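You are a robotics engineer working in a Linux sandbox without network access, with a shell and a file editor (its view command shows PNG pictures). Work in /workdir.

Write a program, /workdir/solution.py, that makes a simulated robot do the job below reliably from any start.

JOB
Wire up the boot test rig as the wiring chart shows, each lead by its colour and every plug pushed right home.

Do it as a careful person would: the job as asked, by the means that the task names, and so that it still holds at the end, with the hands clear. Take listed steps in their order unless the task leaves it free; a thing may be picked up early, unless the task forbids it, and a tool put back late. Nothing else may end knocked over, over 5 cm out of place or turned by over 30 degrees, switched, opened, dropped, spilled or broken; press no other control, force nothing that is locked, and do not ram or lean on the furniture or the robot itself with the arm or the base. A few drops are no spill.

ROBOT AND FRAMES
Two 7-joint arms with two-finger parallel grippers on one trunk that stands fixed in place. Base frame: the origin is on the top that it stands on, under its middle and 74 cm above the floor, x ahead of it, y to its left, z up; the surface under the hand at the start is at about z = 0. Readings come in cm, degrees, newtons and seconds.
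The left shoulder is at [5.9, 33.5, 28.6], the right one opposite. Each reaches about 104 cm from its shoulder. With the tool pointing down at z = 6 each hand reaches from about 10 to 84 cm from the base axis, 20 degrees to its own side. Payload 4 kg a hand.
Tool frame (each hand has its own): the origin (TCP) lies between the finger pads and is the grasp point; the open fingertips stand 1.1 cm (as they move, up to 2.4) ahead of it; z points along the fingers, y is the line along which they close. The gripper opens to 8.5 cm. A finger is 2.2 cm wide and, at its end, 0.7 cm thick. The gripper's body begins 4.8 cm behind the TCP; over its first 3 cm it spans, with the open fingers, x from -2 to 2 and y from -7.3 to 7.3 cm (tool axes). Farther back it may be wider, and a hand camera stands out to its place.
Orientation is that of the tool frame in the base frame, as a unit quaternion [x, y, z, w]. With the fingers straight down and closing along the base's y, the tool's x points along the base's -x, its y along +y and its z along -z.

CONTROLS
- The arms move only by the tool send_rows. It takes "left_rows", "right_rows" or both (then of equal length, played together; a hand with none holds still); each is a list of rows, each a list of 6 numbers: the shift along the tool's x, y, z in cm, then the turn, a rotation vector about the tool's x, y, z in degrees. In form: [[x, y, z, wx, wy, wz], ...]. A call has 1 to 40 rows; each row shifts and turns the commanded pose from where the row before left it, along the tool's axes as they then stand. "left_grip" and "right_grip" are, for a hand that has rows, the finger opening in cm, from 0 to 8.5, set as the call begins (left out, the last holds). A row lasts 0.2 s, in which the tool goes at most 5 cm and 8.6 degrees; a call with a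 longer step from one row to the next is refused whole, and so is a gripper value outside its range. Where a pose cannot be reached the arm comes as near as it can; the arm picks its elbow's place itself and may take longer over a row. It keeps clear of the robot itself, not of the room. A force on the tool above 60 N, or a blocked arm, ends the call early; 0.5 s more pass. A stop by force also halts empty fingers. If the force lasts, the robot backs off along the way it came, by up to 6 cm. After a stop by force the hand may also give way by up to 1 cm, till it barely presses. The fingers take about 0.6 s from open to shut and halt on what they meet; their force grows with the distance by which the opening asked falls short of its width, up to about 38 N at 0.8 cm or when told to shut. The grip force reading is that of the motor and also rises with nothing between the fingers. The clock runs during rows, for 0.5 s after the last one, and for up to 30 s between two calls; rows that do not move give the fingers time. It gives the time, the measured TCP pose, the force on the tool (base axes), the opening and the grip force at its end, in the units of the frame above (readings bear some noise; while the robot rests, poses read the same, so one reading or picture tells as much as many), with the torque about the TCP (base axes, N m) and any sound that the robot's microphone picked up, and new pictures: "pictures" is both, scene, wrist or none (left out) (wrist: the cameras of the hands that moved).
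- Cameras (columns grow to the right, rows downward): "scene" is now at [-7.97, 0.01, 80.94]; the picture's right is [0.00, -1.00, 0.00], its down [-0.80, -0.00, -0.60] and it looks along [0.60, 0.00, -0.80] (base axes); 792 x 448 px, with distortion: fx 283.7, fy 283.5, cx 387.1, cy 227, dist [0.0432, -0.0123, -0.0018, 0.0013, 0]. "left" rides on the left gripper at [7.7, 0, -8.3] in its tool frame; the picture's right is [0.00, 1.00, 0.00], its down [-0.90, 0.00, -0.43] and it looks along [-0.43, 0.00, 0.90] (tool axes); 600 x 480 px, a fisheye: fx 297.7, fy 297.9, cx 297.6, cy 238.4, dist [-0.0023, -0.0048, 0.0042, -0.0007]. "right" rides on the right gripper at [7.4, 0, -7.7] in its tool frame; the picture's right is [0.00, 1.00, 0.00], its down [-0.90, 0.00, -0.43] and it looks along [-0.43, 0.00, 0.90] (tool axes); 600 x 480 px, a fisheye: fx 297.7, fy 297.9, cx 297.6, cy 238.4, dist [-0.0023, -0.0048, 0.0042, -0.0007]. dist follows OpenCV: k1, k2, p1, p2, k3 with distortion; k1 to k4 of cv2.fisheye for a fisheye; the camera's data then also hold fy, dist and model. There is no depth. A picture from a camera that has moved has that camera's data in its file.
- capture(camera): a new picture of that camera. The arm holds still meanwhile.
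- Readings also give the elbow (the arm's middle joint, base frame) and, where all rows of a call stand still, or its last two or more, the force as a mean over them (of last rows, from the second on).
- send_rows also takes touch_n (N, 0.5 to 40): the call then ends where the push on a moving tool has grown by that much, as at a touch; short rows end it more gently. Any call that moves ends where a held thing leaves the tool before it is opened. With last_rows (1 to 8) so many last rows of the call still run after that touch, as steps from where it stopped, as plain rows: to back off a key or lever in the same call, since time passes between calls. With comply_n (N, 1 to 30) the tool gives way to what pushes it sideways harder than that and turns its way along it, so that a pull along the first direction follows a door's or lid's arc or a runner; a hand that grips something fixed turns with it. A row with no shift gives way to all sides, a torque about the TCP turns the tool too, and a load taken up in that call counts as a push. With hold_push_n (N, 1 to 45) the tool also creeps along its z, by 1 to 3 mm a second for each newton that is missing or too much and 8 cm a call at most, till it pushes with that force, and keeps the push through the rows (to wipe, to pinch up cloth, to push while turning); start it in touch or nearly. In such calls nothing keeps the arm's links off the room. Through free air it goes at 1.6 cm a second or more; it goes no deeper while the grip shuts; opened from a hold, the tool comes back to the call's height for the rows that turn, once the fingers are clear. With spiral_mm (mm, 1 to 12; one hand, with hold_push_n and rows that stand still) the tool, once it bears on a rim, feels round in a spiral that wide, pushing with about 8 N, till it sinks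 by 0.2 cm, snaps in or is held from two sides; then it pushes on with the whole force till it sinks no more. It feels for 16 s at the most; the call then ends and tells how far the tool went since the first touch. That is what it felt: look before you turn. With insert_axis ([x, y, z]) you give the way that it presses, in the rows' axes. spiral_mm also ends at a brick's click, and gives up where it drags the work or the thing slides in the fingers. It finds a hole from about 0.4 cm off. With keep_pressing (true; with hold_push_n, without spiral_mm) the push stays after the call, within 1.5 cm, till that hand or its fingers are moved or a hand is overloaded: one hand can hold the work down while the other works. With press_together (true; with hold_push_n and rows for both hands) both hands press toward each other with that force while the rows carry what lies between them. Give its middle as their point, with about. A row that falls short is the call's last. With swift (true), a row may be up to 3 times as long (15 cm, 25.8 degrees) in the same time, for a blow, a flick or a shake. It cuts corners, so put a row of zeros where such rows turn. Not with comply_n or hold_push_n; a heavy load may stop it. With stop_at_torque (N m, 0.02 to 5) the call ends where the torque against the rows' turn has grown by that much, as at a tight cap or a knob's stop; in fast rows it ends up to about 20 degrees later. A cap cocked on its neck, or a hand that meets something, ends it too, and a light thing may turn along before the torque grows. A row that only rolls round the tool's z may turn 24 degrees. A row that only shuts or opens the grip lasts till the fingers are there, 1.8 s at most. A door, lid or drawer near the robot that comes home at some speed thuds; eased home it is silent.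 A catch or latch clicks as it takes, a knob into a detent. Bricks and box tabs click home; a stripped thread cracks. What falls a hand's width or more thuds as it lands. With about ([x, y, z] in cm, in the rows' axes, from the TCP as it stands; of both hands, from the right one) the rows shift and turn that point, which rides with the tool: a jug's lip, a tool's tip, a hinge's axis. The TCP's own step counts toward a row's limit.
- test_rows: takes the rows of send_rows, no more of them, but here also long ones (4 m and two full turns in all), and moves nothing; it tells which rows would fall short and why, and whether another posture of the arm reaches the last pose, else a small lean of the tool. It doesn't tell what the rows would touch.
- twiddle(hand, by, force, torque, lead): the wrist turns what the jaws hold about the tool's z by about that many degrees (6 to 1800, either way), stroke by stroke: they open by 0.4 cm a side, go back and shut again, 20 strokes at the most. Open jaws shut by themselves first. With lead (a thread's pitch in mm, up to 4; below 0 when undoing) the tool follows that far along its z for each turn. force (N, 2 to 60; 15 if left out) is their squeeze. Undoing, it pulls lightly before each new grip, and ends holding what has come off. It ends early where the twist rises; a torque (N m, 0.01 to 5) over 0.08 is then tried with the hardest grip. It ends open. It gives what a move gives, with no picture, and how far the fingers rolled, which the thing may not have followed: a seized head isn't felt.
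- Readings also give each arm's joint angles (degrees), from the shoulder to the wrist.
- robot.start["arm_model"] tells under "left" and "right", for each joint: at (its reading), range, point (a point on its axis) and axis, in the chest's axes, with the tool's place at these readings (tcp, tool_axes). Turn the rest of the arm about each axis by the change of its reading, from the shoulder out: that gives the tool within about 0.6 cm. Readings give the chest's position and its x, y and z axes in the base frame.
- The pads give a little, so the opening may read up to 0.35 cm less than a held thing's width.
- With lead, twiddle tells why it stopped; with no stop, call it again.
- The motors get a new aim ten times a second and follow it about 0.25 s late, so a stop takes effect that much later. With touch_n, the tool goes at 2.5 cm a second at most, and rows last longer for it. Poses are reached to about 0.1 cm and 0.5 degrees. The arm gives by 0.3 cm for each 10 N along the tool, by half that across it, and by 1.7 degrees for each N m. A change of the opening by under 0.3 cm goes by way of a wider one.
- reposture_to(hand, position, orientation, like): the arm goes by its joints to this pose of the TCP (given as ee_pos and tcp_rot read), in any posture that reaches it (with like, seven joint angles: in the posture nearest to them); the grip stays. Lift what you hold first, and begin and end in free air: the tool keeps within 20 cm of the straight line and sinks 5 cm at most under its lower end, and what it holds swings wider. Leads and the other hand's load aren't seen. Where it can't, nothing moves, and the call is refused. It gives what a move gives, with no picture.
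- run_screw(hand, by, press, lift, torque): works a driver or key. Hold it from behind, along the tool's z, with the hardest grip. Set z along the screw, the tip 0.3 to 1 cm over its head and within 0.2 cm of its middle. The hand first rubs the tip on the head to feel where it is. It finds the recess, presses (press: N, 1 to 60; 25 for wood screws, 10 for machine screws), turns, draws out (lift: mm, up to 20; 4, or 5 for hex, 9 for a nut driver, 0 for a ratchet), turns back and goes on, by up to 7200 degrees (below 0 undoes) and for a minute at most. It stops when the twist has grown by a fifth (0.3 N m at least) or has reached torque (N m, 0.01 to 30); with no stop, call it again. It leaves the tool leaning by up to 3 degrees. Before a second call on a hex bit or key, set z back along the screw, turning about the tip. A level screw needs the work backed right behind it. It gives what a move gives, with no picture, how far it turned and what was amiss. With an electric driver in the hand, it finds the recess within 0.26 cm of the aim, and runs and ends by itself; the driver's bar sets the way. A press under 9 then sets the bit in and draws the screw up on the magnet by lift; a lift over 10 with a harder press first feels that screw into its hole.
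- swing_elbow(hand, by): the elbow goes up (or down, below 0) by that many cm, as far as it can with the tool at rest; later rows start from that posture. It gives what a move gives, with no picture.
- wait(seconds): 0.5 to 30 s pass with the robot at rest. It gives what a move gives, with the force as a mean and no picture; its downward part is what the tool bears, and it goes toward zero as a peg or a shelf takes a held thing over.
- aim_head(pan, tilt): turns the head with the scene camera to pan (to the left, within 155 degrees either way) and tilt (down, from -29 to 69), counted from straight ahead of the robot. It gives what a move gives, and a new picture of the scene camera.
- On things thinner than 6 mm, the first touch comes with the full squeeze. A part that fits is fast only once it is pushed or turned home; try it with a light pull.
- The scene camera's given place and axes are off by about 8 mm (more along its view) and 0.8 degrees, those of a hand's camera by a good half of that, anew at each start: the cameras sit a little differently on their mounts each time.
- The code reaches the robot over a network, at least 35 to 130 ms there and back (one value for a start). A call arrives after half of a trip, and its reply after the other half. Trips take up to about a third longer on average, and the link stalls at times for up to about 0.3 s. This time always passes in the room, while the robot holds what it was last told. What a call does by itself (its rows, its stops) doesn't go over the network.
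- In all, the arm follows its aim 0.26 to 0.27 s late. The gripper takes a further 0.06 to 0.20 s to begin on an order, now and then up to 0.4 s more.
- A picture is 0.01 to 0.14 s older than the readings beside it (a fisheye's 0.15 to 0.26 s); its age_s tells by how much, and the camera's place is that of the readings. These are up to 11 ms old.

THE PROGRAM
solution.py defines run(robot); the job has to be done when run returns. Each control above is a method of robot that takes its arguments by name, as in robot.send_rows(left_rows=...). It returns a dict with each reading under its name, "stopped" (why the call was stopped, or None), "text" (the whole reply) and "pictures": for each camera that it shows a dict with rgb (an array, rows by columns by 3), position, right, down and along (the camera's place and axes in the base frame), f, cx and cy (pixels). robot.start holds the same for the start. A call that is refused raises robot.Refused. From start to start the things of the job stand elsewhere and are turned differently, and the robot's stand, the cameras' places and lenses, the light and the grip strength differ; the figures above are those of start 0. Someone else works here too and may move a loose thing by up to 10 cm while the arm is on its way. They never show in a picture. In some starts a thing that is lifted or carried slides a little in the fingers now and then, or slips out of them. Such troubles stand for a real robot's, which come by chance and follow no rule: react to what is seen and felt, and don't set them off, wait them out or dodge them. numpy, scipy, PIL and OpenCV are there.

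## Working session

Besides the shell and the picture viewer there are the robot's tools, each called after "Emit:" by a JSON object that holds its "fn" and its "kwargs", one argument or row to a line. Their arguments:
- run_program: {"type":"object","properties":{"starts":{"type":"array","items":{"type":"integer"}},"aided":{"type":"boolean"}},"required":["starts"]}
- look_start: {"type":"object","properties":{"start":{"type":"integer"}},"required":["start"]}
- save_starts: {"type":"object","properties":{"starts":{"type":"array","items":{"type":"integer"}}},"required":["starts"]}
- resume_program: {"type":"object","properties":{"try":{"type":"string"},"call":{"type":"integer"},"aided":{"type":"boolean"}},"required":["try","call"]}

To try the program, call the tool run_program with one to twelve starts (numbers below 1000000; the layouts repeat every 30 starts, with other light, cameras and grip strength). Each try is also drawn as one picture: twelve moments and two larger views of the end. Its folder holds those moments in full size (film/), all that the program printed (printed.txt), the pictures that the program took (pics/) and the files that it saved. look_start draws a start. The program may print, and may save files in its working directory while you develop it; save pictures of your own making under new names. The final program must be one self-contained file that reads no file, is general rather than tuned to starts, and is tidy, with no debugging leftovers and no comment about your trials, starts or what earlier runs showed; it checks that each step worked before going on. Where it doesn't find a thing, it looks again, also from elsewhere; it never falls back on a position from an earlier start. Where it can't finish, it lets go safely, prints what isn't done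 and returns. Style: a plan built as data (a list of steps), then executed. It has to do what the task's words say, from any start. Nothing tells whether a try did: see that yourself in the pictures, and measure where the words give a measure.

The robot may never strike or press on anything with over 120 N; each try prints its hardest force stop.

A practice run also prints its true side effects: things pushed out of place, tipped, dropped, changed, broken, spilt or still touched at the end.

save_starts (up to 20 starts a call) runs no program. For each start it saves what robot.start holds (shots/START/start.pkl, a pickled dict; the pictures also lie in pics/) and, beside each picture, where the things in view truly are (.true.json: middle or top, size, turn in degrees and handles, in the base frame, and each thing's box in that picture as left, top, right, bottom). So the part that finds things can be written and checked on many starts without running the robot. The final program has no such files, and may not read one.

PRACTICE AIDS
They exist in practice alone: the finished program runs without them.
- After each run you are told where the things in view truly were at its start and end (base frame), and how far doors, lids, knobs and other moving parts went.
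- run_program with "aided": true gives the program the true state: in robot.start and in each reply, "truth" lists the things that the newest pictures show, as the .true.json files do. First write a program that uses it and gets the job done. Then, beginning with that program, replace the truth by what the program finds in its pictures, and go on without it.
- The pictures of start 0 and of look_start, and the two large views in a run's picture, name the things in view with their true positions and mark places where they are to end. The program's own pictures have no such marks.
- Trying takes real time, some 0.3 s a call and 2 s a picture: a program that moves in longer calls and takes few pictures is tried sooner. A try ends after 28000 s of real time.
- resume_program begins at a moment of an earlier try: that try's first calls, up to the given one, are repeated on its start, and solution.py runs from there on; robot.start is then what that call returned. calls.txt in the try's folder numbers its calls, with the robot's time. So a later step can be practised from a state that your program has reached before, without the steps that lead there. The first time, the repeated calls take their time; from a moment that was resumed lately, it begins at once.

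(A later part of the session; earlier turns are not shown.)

Emit:
{"fn": "run_program", "kwargs": {
  "starts": [409,410,411,413,414,415,417,418,419]
}}

```text
start 409: the program ran to its end; ended at 458 s after 236 calls; force stops 0; side effects: none; picture: runs/058_start409/film.png
truly, at the start (base frame, cm): black lead middle [26.7, 31.4, 0.2]; black banana plug middle [37.7, 29.6, 0.6], turned -123.0 degrees; black banana plug middle [32.7, 22.0, 0.6], turned -123.0 degrees; red lead middle [25.4, 8.7, 0.2]; red banana plug middle [34.5, 15.1, 0.6], turned -78.0 degrees; red banana plug middle [36.3, 6.3, 0.6], turned -78.0 degrees; blue lead middle [17.8, -4.7, 0.2]; blue slim usb plug middle [28.5, -5.3, 0.4], turned -118.0 degrees; blue wide usb plug middle [24.4, -13.3, 0.5], turned -118.0 degrees; white lead middle [24.9, -28.2, 0.2]; white slim usb plug middle [35.3, -25.9, 0.4], turned -102.0 degrees; white wide usb plug middle [33.5, -34.7, 0.5], turned -102.0 degrees
truly, at the end (base frame, cm): black lead middle [29.8, 8.1, 2.7]; black banana plug middle [39.0, 16.9, 5.0], turned -90.0 degrees; black banana plug middle [39.0, 0.0, 5.0], turned -90.0 degrees; red lead middle [29.7, 3.8, 2.6]; red banana plug middle [39.0, 12.1, 5.0], turned -90.0 degrees; red banana plug middle [39.0, -4.5, 5.0], turned -90.0 degrees; blue lead middle [29.2, -16.1, 3.2]; blue slim usb plug middle [38.5, -10.5, 5.1], turned -90.0 degrees; blue wide usb plug middle [38.6, -21.6, 5.1], turned -90.0 degrees; white lead middle [29.2, -32.5, 3.1]; white slim usb plug middle [38.5, -26.4, 5.1], turned -89.0 degrees; white wide usb plug middle [38.6, -38.5, 5.1], turned -90.0 degrees
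Plug black into supply -: its plug lay out of reach
All eight plugs are home.

start 410: the program ran to its end; ended at 400 s after 215 calls; force stops 0; side effects: none; picture: runs/058_start410/film.png
truly, at the start (base frame, cm): black lead middle [25.6, 27.3, 0.2]; black banana plug middle [35.6, 32.3, 0.6], turned -87.0 degrees; black banana plug middle [36.0, 23.3, 0.6], turned -87.0 degrees; red lead middle [28.2, 15.3, 0.2]; red banana plug middle [39.2, 16.7, 0.6], turned -107.0 degrees; red banana plug middle [36.7, 8.1, 0.6], turned -107.0 degrees; blue lead middle [26.3, -6.7, 0.2]; blue slim usb plug middle [36.7, -9.0, 0.4], turned -127.0 degrees; blue wide usb plug middle [31.4, -16.2, 0.5], turned -127.0 degrees; white lead middle [21.9, -24.9, 0.2]; white slim usb plug middle [32.1, -21.6, 0.4], turned -97.0 degrees; white wide usb plug middle [31.1, -30.6, 0.5], turned -97.0 degrees
truly, at the end (base frame, cm): black lead middle [34.7, 13.3, 2.8]; black banana plug middle [44.0, 21.9, 5.0], turned -90.0 degrees; black banana plug middle [44.0, 5.0, 5.0], turned -90.0 degrees; red lead middle [34.7, 8.7, 2.7]; red banana plug middle [44.0, 17.1, 5.0], turned -90.0 degrees; red banana plug middle [44.0, 0.5, 5.0], turned -90.0 degrees; blue lead middle [34.3, -10.9, 2.7]; blue slim usb plug middle [43.4, -5.4, 5.0], turned -93.0 degrees; blue wide usb plug middle [43.6, -16.6, 5.0], turned -90.0 degrees; white lead middle [34.3, -27.5, 3.1]; white slim usb plug middle [43.5, -21.4, 5.0], turned -90.0 degrees; white wide usb plug middle [43.6, -33.5, 5.1], turned -90.0 degrees
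All eight plugs are home.

start 411: the program ran to its end; ended at 433 s after 241 calls; force stops 0; side effects: none; picture: runs/058_start411/film.png
truly, at the start (base frame, cm): black lead middle [17.7, 20.8, 0.2]; black banana plug middle [27.6, 25.8, 0.6], turned -87.0 degrees; black banana plug middle [28.1, 17.6, 0.6], turned -83.0 degrees; red lead middle [26.8, 11.7, 0.2]; red banana plug middle [36.8, 16.6, 0.6], turned -87.0 degrees; red banana plug middle [37.2, 7.6, 0.6], turned -87.0 degrees; blue lead middle [25.1, -14.0, 0.2]; blue slim usb plug middle [32.3, -6.9, 0.4], turned -64.0 degrees; blue wide usb plug middle [36.3, -14.9, 0.5], turned -64.0 degrees; white lead middle [18.1, -22.7, 0.2]; white slim usb plug middle [28.2, -19.3, 0.4], turned -96.0 degrees; white wide usb plug middle [27.4, -28.3, 0.5], turned -96.0 degrees
truly, at the end (base frame, cm): black lead middle [34.7, 13.4, 2.7]; black banana plug middle [44.0, 21.9, 5.0], turned -90.0 degrees; black banana plug middle [44.0, 5.0, 5.0], turned -90.0 degrees; red lead middle [34.7, 8.8, 2.6]; red banana plug middle [44.0, 17.1, 5.0], turned -90.0 degrees; red banana plug middle [44.0, 0.5, 5.0], turned -90.0 degrees; blue lead middle [34.3, -10.0, 3.1]; blue slim usb plug middle [43.5, -5.5, 5.0], turned -90.0 degrees; blue wide usb plug middle [43.6, -16.6, 5.1], turned -90.0 degrees; white lead middle [34.3, -27.4, 3.1]; white slim usb plug middle [43.5, -21.4, 5.0], turned -91.0 degrees; white wide usb plug middle [43.6, -33.5, 5.1], turned -90.0 degrees
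Plug white into charger 5V: its plug lay out of reach
All eight plugs are home.

start 413: the program ran to its end; ended at 385 s after 220 calls; force stops 0; side effects: none; picture: runs/058_start413/film.png
truly, at the start (base frame, cm): black lead middle [19.9, 15.5, 0.3]; black banana plug middle [28.6, 22.4, 0.6], turned -75.0 degrees; black banana plug middle [30.9, 13.7, 0.6], turned -75.0 degrees; red lead middle [21.2, 12.0, 0.2]; red banana plug middle [31.0, 17.3, 0.6], turned -85.0 degrees; red banana plug middle [31.8, 8.3, 0.6], turned -85.0 degrees; blue lead middle [24.1, -2.8, 0.2]; blue slim usb plug middle [34.8, -3.6, 0.4], turned -119.0 degrees; blue wide usb plug middle [30.5, -11.5, 0.5], turned -119.0 degrees; white lead middle [23.7, -26.8, 0.2]; white slim usb plug middle [30.5, -18.6, 0.4], turned -65.0 degrees; white wide usb plug middle [34.5, -26.6, 0.5], turned -65.0 degrees
truly, at the end (base frame, cm): black lead middle [29.7, 18.5, 2.8]; black banana plug middle [39.0, 26.9, 5.0], turned -90.0 degrees; black banana plug middle [39.0, 10.0, 5.0], turned -90.0 degrees; red lead middle [29.8, 13.9, 2.6]; red banana plug middle [39.0, 22.1, 5.0], turned -90.0 degrees; red banana plug middle [39.0, 5.5, 5.0], turned -90.0 degrees; blue lead middle [29.2, -6.1, 3.1]; blue slim usb plug middle [38.5, -0.5, 5.0], turned -90.0 degrees; blue wide usb plug middle [38.6, -11.6, 5.1], turned -90.0 degrees; white lead middle [29.3, -22.5, 3.1]; white slim usb plug middle [38.5, -16.4, 5.0], turned -90.0 degrees; white wide usb plug middle [38.6, -28.5, 5.1], turned -90.0 degrees
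All eight plugs are home.

start 414: the program ran to its end; ended at 380 s after 212 calls; force stops 0; side effects: none; picture: runs/058_start414/film.png
truly, at the start (base frame, cm): black lead middle [24.8, 19.9, 0.2]; black banana plug middle [31.4, 28.9, 0.6], turned -60.0 degrees; black banana plug middle [35.8, 21.1, 0.6], turned -62.0 degrees; red lead middle [28.4, 11.6, 0.4]; red banana plug middle [38.8, 15.7, 0.6], turned -91.0 degrees; red banana plug middle [38.4, 6.6, 0.6], turned -93.0 degrees; blue lead middle [27.2, -11.8, 0.2]; blue slim usb plug middle [33.3, -3.0, 0.4], turned -60.0 degrees; blue wide usb plug middle [37.9, -10.7, 0.5], turned -60.0 degrees; white lead middle [28.3, -36.5, 0.2]; white slim usb plug middle [34.3, -27.6, 0.4], turned -59.0 degrees; white wide usb plug middle [39.0, -35.3, 0.5], turned -59.0 degrees
truly, at the end (base frame, cm): black lead middle [34.7, 13.3, 2.8]; black banana plug middle [44.0, 21.9, 5.0], turned -90.0 degrees; black banana plug middle [44.0, 5.0, 5.0], turned -90.0 degrees; red lead middle [34.7, 8.8, 2.7]; red banana plug middle [44.0, 17.1, 5.0], turned -90.0 degrees; red banana plug middle [44.0, 0.5, 5.0], turned -90.0 degrees; blue lead middle [34.2, -11.1, 3.2]; blue slim usb plug middle [43.5, -5.5, 5.1], turned -90.0 degrees; blue wide usb plug middle [43.6, -16.6, 5.1], turned -90.0 degrees; white lead middle [34.2, -27.5, 3.1]; white slim usb plug middle [43.5, -21.4, 5.0], turned -90.0 degrees; white wide usb plug middle [43.6, -33.5, 5.1], turned -90.0 degrees
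All eight plugs are home.

start 415: the program ran to its end; ended at 405 s after 222 calls; force stops 0; side effects: none; picture: runs/058_start415/film.png
truly, at the start (base frame, cm): black lead middle [18.0, 14.9, 0.2]; black banana plug middle [26.9, 21.5, 0.6], turned -77.0 degrees; black banana plug middle [28.9, 12.7, 0.6], turned -77.0 degrees; red lead middle [23.8, -0.4, 0.2]; red banana plug middle [34.9, -0.3, 0.6], turned -113.0 degrees; red banana plug middle [31.3, -8.6, 0.6], turned -113.0 degrees; blue lead middle [28.7, -17.5, 0.2]; blue slim usb plug middle [39.4, -18.0, 0.4], turned -118.0 degrees; blue wide usb plug middle [35.3, -26.1, 0.5], turned -118.0 degrees; white lead middle [24.3, -33.7, 0.2]; white slim usb plug middle [35.0, -32.8, 0.4], turned -110.0 degrees; white wide usb plug middle [32.1, -41.3, 0.5], turned -110.0 degrees
truly, at the end (base frame, cm): black lead middle [34.7, 8.4, 2.8]; black banana plug middle [44.0, 16.9, 5.0], turned -90.0 degrees; black banana plug middle [44.0, 0.0, 5.0], turned -90.0 degrees; red lead middle [34.8, 3.9, 2.6]; red banana plug middle [44.0, 12.1, 5.0], turned -90.0 degrees; red banana plug middle [44.0, -4.5, 5.0], turned -90.0 degrees; blue lead middle [34.2, -16.1, 3.0]; blue slim usb plug middle [43.5, -10.5, 5.0], turned -90.0 degrees; blue wide usb plug middle [43.6, -21.6, 5.1], turned -90.0 degrees; white lead middle [34.3, -32.5, 3.2]; white slim usb plug middle [43.5, -26.4, 5.0], turned -90.0 degrees; white wide usb plug middle [43.6, -38.5, 5.1], turned -90.0 degrees
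All eight plugs are home.

start 417: the program ran to its end; ended at 420 s after 243 calls; force stops 0; side effects: none; picture: runs/058_start417/film.png
truly, at the start (base frame, cm): black lead middle [13.7, 21.1, 0.2]; black banana plug middle [24.1, 25.3, 0.6], turned -92.0 degrees; black banana plug middle [23.8, 16.3, 0.6], turned -92.0 degrees; red lead middle [24.4, 1.0, 0.2]; red banana plug middle [34.0, 6.6, 0.6], turned -83.0 degrees; red banana plug middle [35.1, -2.3, 0.6], turned -83.0 degrees; blue lead middle [16.6, -14.0, 0.2]; blue slim usb plug middle [23.8, -6.0, 0.4], turned -67.0 degrees; blue wide usb plug middle [27.4, -14.3, 0.5], turned -67.0 degrees; white lead middle [18.3, -27.5, 0.2]; white slim usb plug middle [29.0, -28.5, 0.4], turned -120.0 degrees; white wide usb plug middle [24.6, -36.4, 0.5], turned -120.0 degrees
truly, at the end (base frame, cm): black lead middle [29.7, 13.3, 2.8]; black banana plug middle [39.0, 21.9, 5.0], turned -90.0 degrees; black banana plug middle [39.0, 5.0, 5.0], turned -90.0 degrees; red lead middle [29.7, 8.9, 2.7]; red banana plug middle [39.0, 17.1, 5.0], turned -90.0 degrees; red banana plug middle [39.0, 0.5, 5.0], turned -90.0 degrees; blue lead middle [29.2, -11.1, 3.1]; blue slim usb plug middle [38.5, -5.5, 5.0], turned -90.0 degrees; blue wide usb plug middle [38.6, -16.6, 5.1], turned -90.0 degrees; white lead middle [29.3, -27.5, 3.0]; white slim usb plug middle [38.5, -21.4, 5.0], turned -90.0 degrees; white wide usb plug middle [38.6, -33.5, 5.1], turned -90.0 degrees
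Plug white into charger 5V: its plug lay out of reach
All eight plugs are home.

start 418: the program ran to its end; ended at 432 s after 231 calls; force stops 0; side effects: none; picture: runs/058_start418/film.png
truly, at the start (base frame, cm): black lead middle [23.9, 14.8, 0.2]; black banana plug middle [32.4, 22.0, 0.6], turned -73.0 degrees; black banana plug middle [35.0, 13.4, 0.6], turned -73.0 degrees; red lead middle [23.7, 2.9, 0.2]; red banana plug middle [34.4, 6.1, 0.6], turned -97.0 degrees; red banana plug middle [33.3, -2.8, 0.6], turned -97.0 degrees; blue lead middle [20.5, -20.4, 0.3]; blue slim usb plug middle [31.0, -17.2, 0.4], turned -97.0 degrees; blue wide usb plug middle [29.4, -25.8, 0.5], turned -96.0 degrees; white lead middle [18.0, -29.8, 0.4]; white slim usb plug middle [28.6, -31.3, 0.4], turned -122.0 degrees; white wide usb plug middle [23.9, -38.9, 0.5], turned -123.0 degrees
truly, at the end (base frame, cm): black lead middle [29.7, 8.4, 2.7]; black banana plug middle [39.0, 16.9, 5.0], turned -90.0 degrees; black banana plug middle [39.0, 0.0, 5.0], turned -90.0 degrees; red lead middle [29.8, 3.9, 2.6]; red banana plug middle [39.0, 12.1, 5.0], turned -90.0 degrees; red banana plug middle [39.0, -4.5, 5.0], turned -90.0 degrees; blue lead middle [29.6, -17.9, 2.9]; blue slim usb plug middle [38.5, -10.6, 5.0], turned -89.0 degrees; blue wide usb plug middle [38.6, -21.6, 5.1], turned -90.0 degrees; white lead middle [29.7, -30.0, 3.5]; white slim usb plug middle [38.5, -26.4, 5.0], turned -92.0 degrees; white wide usb plug middle [38.6, -38.5, 5.1], turned -90.0 degrees
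Plug white into charger 5V: its plug lay out of reach
All eight plugs are home.

start 419: the program ran to its end; ended at 413 s after 240 calls; force stops 0; side effects: none; picture: runs/058_start419/film.png
truly, at the start (base frame, cm): black lead middle [21.5, 31.9, 0.2]; black banana plug middle [32.6, 32.2, 0.6], turned -113.0 degrees; black banana plug middle [29.2, 23.9, 0.6], turned -113.0 degrees; red lead middle [28.4, 18.1, 0.2]; red banana plug middle [39.5, 19.0, 0.6], turned -109.0 degrees; red banana plug middle [36.5, 10.5, 0.6], turned -109.0 degrees; blue lead middle [26.9, -7.0, 0.2]; blue slim usb plug middle [36.8, -2.9, 0.4], turned -92.0 degrees; blue wide usb plug middle [36.5, -11.9, 0.5], turned -92.0 degrees; white lead middle [24.3, -22.0, 0.2]; white slim usb plug middle [35.0, -22.2, 0.4], turned -116.0 degrees; white wide usb plug middle [31.2, -30.3, 0.5], turned -116.0 degrees
truly, at the end (base frame, cm): black lead middle [34.7, 18.4, 2.8]; black banana plug middle [44.0, 26.9, 5.0], turned -90.0 degrees; black banana plug middle [44.0, 10.0, 5.0], turned -90.0 degrees; red lead middle [34.7, 13.7, 2.7]; red banana plug middle [44.0, 22.1, 5.0], turned -90.0 degrees; red banana plug middle [44.0, 5.5, 5.0], turned -90.0 degrees; blue lead middle [34.2, -6.1, 2.9]; blue slim usb plug middle [43.5, -0.5, 5.0], turned -90.0 degrees; blue wide usb plug middle [43.6, -11.6, 5.1], turned -90.0 degrees; white lead middle [34.3, -22.5, 3.1]; white slim usb plug middle [43.5, -16.4, 5.0], turned -90.0 degrees; white wide usb plug middle [43.6, -28.5, 5.1], turned -90.0 degrees
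Plug blue into meter OUT: its plug stopped short of home
All eight plugs are home.
```

```bash
cd /workdir && cut -c1-150 runs/057_start397/printed.txt | sed 's/the fingers didn.t get a square hold//' | uniq -c | head -50; wc -l runs/057_start397/printed.txt; ls runs/057_start397/pics | grep png | head -90 | tr '\n' ' '
```

```text
      1 Plug white into meter IN: its plug lay out of reach
      3 Grip the plug for meter IN:  (they closed to 0.0 cm)
      1 Plug white into meter IN:  (they closed to 0.0 cm)
      3 Grip the plug for meter IN:  (they closed to 0.0 cm)
      1 Plug white into meter IN:  (they closed to 0.0 cm)
      3 Grip the plug for meter IN:  (they closed to 0.0 cm)
      1 Plug white into meter IN:  (they closed to 0.0 cm)
      3 Grip the plug for meter IN:  (they closed to 0.0 cm)
      1 Plug white into meter IN:  (they closed to 0.0 cm)
      2 Grip the plug for meter OUT:  (they closed to 0.0 cm)
      1 Plug blue into meter OUT:  (they closed to 0.0 cm)
      2 Grip the plug for meter OUT:  (they closed to 0.0 cm)
      1 Plug blue into meter OUT:  (they closed to 0.0 cm)
      2 Grip the plug for meter OUT:  (they closed to 0.0 cm)
      1 Plug blue into meter OUT:  (they closed to 0.0 cm)
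      2 Grip the plug for meter OUT:  (they closed to 0.0 cm)
      1 Plug blue into meter OUT:  (they closed to 0.0 cm)
      2 Grip the plug for meter OUT:  (they closed to 0.0 cm)
      1 Plug blue into meter OUT:  (they closed to 0.0 cm)
      2 Plug blue into tester USB:  (they closed to 0.0 cm)
      3 Grip the plug for tester USB:  (they closed to 0.0 cm)
      1 Plug blue into tester USB:  (they closed to 0.0 cm)
      3 Grip the plug for tester USB:  (they closed to 0.0 cm)
      1 Plug blue into tester USB:  (they closed to 0.0 cm)
      3 Grip the plug for tester USB:  (they closed to 0.0 cm)
      1 Plug blue into tester USB:  (they closed to 0.0 cm)
      3 Grip the plug for meter IN:  (they closed to 0.0 cm)
      1 Plug white into meter IN:  (they closed to 0.0 cm)
      3 Grip the plug for meter IN:  (they closed to 0.0 cm)
      1 Plug white into meter IN:  (they closed to 0.0 cm)
      3 Grip the plug for meter IN:  (they closed to 0.0 cm)
      1 Plug white into meter IN:  (they closed to 0.0 cm)
      3 Grip the plug for meter IN:  (they closed to 0.0 cm)
      1 Plug white into meter IN:  (they closed to 0.0 cm)
      3 Grip the plug for meter IN:  (they closed to 0.0 cm)
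      1 Plug white into meter IN:  (they closed to 0.0 cm)
      2 Grip the plug for meter OUT:  (they closed to 0.0 cm)
      1 Plug blue into meter OUT:  (they closed to 0.0 cm)
      2 Grip the plug for meter OUT:  (they closed to 0.0 cm)
      1 Plug blue into meter OUT:  (they closed to 0.0 cm)
      2 Grip the plug for meter OUT:  (they closed to 0.0 cm)
      1 Plug blue into meter OUT:  (they closed to 0.0 cm)
      2 Grip the plug for meter OUT:  (they closed to 0.0 cm)
      1 Plug blue into meter OUT:  (they closed to 0.0 cm)
      2 Grip the plug for meter OUT:  (they closed to 0.0 cm)
      1 Plug blue into meter OUT:  (they closed to 0.0 cm)
      3 Grip the plug for tester USB:  (they closed to 0.0 cm)
      1 Plug blue into tester USB:  (they closed to 0.0 cm)
      3 Grip the plug for tester USB:  (they closed to 0.0 cm)
      1 Plug blue into tester USB:  (they closed to 0.0 cm)
254 runs/057_start397/printed.txt
000_left.png 000_right.png 000_scene.png 006_scene.png 009_left.png 013_left.png 016_left.png 020_left.png 023_left.png 030_right.png 033_right.png 037_right.png 040_right.png 044_right.png 048_right.png 051_right.png 058_left.png 061_left.png 065_left.png 074_left.png 085_left.png 089_left.png 097_left.png 1000_left.png 1011_left.png 1023_left.png 1049_right.png 1054_left.png 1064_left.png 1076_left.png 1103_right.png 1108_left.png 110_left.png 1118_left.png 1144_right.png 1149_left.png 114_left.png 1160_left.png 1184_left.png 1187_left.png 1196_left.png 1224_right.png 1229_left.png 122_left.png 1239_left.png 1264_right.png 1270_left.png 1279_left.png 1304_left.png 1307_left.png 1316_left.png 1328_left.png 133_left.png 1352_left.png 1355_left.png 1364_left.png 136_left.png 1376_left.png 1401_left.png 1404_left.png 1414_left.png 1426_left.png 144_left.png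 1450_left.png 1453_left.png 1464_left.png 1476_left.png 1501_left.png 1504_left.png 1514_left.png 1525_left.png 1549_left.png 1552_left.png 1557_right.png 1560_right.png 1565_left.png 1574_left.png 157_right.png 1586_left.png 1615_right.png 161_right.png 1620_left.png 1630_left.png 1642_left.png 1671_right.png 1676_left.png 167_right.png 1686_left.png 1713_right.png 1718_left.png 
```

View /workdir/runs/057_start397/film.png

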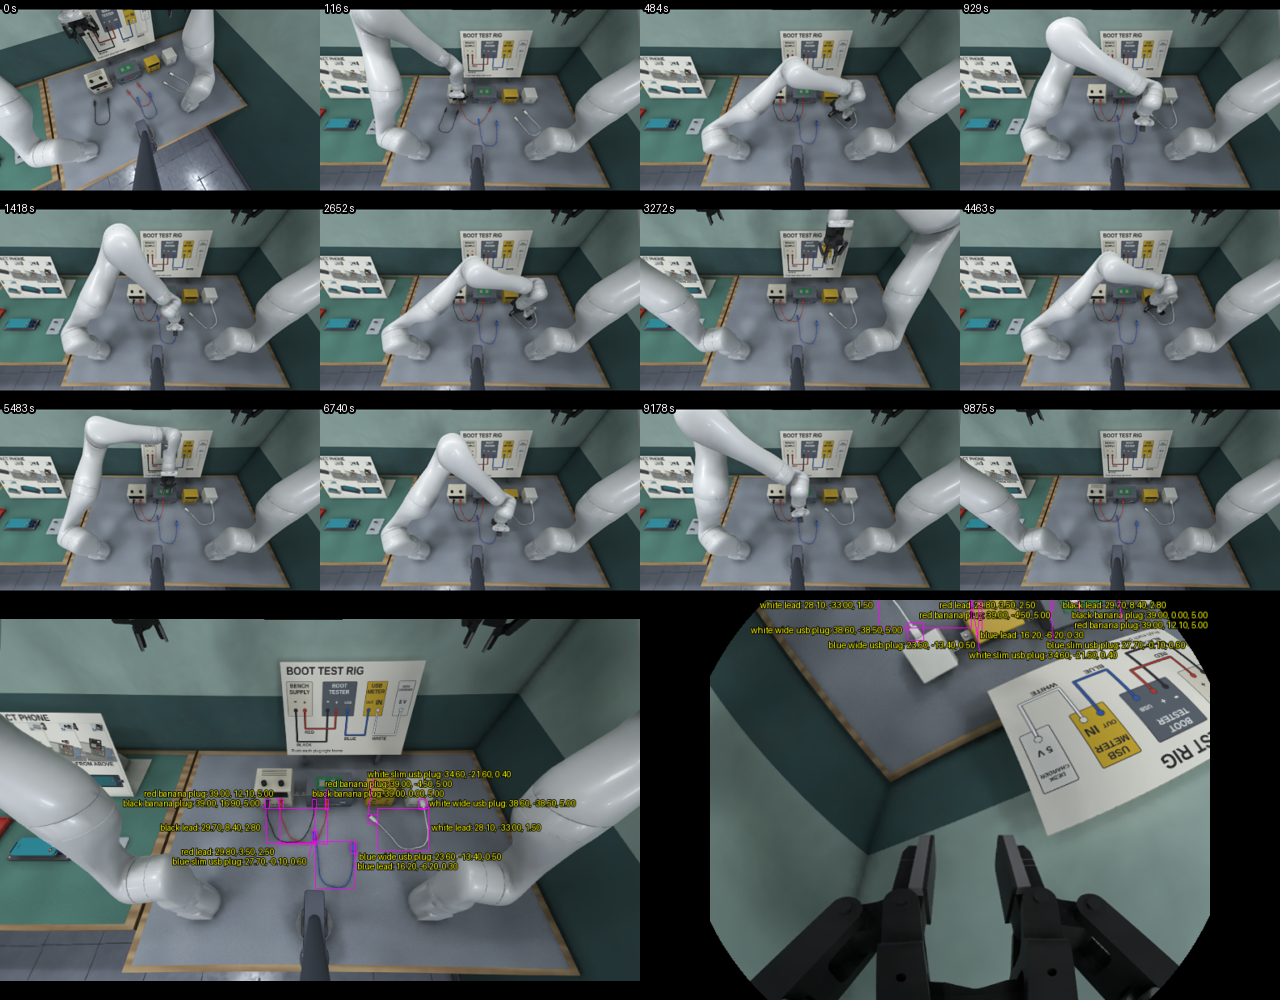

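```bash
cd /workdir && md5sum solution.py tmp/final_v5.py && wc -l solution.py && ls src && ls runs/057_start397 | head && wc -l runs/057_start397/calls.txt runs/057_start397/printed.txt && head -30 runs/057_start397/printed.txt
```

```text
29548e9321a1b541f6100aa5d062bba9  solution.py
29548e9321a1b541f6100aa5d062bba9  tmp/final_v5.py
1242 solution.py
a_model.py
b_rig.py
c_plugs.py
d_hand.py
dev_log.py
dev_truth.py
e_job.py
calls.txt
film
film.png
pics
printed.txt
solution.py
  3463 runs/057_start397/calls.txt
   254 runs/057_start397/printed.txt
  3717 total
Plug white into meter IN: its plug lay out of reach
Grip the plug for meter IN: the fingers didn't get a square hold (they closed to 0.0 cm)
Grip the plug for meter IN: the fingers didn't get a square hold (they closed to 0.0 cm)
Grip the plug for meter IN: the fingers didn't get a square hold (they closed to 0.0 cm)
Plug white into meter IN: the fingers didn't get a square hold (they closed to 0.0 cm)
Grip the plug for meter IN: the fingers didn't get a square hold (they closed to 0.0 cm)
Grip the plug for meter IN: the fingers didn't get a square hold (they closed to 0.0 cm)
Grip the plug for meter IN: the fingers didn't get a square hold (they closed to 0.0 cm)
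Plug white into meter IN: the fingers didn't get a square hold (they closed to 0.0 cm)
Grip the plug for meter IN: the fingers didn't get a square hold (they closed to 0.0 cm)
Grip the plug for meter IN: the fingers didn't get a square hold (they closed to 0.0 cm)
Grip the plug for meter IN: the fingers didn't get a square hold (they closed to 0.0 cm)
Plug white into meter IN: the fingers didn't get a square hold (they closed to 0.0 cm)
Grip the plug for meter IN: the fingers didn't get a square hold (they closed to 0.0 cm)
Grip the plug for meter IN: the fingers didn't get a square hold (they closed to 0.0 cm)
Grip the plug for meter IN: the fingers didn't get a square hold (they closed to 0.0 cm)
Plug white into meter IN: the fingers didn't get a square hold (they closed to 0.0 cm)
Grip the plug for meter OUT: the fingers didn't get a square hold (they closed to 0.0 cm)
Grip the plug for meter OUT: the fingers didn't get a square hold (they closed to 0.0 cm)
Plug blue into meter OUT: the fingers didn't get a square hold (they closed to 0.0 cm)
Grip the plug for meter OUT: the fingers didn't get a square hold (they closed to 0.0 cm)
Grip the plug for meter OUT: the fingers didn't get a square hold (they closed to 0.0 cm)
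Plug blue into meter OUT: the fingers didn't get a square hold (they closed to 0.0 cm)
Grip the plug for meter OUT: the fingers didn't get a square hold (they closed to 0.0 cm)
Grip the plug for meter OUT: the fingers didn't get a square hold (they closed to 0.0 cm)
Plug blue into meter OUT: the fingers didn't get a square hold (they closed to 0.0 cm)
Grip the plug for meter OUT: the fingers didn't get a square hold (they closed to 0.0 cm)
Grip the plug for meter OUT: the fingers didn't get a square hold (they closed to 0.0 cm)
Plug blue into meter OUT: the fingers didn't get a square hold (they closed to 0.0 cm)
Grip the plug for meter OUT: the fingers didn't get a square hold (they closed to 0.0 cm)
```

```bash
cd /workdir && cat build.sh && wc -l src/* && ls runs/057_start397/pics | wc -l && ls runs/057_start397/pics | sed -n 1,20p
```

```text
#!/bin/bash
cd /workdir
cat src/a_model.py src/b_rig.py src/c_plugs.py src/d_hand.py src/e_job.py > solution.py
if [ "$1" = dev ]; then cat src/dev_log.py >> solution.py; fi
if [ -n "$2" ]; then cat $2 >> solution.py; fi
python -c "import ast;ast.parse(open('solution.py').read())" && wc -l solution.py
  174 src/a_model.py
  137 src/b_rig.py
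  232 src/c_plugs.py
  142 src/d_hand.py
   91 src/dev_log.py
   61 src/dev_truth.py
  557 src/e_job.py
 1394 total
604
000_left.json
000_left.png
000_right.json
000_right.png
000_scene.json
000_scene.png
006_scene.json
006_scene.png
009_left.json
009_left.png
013_left.json
013_left.png
016_left.json
016_left.png
020_left.json
020_left.png
023_left.json
023_left.png
030_right.json
030_right.png
```

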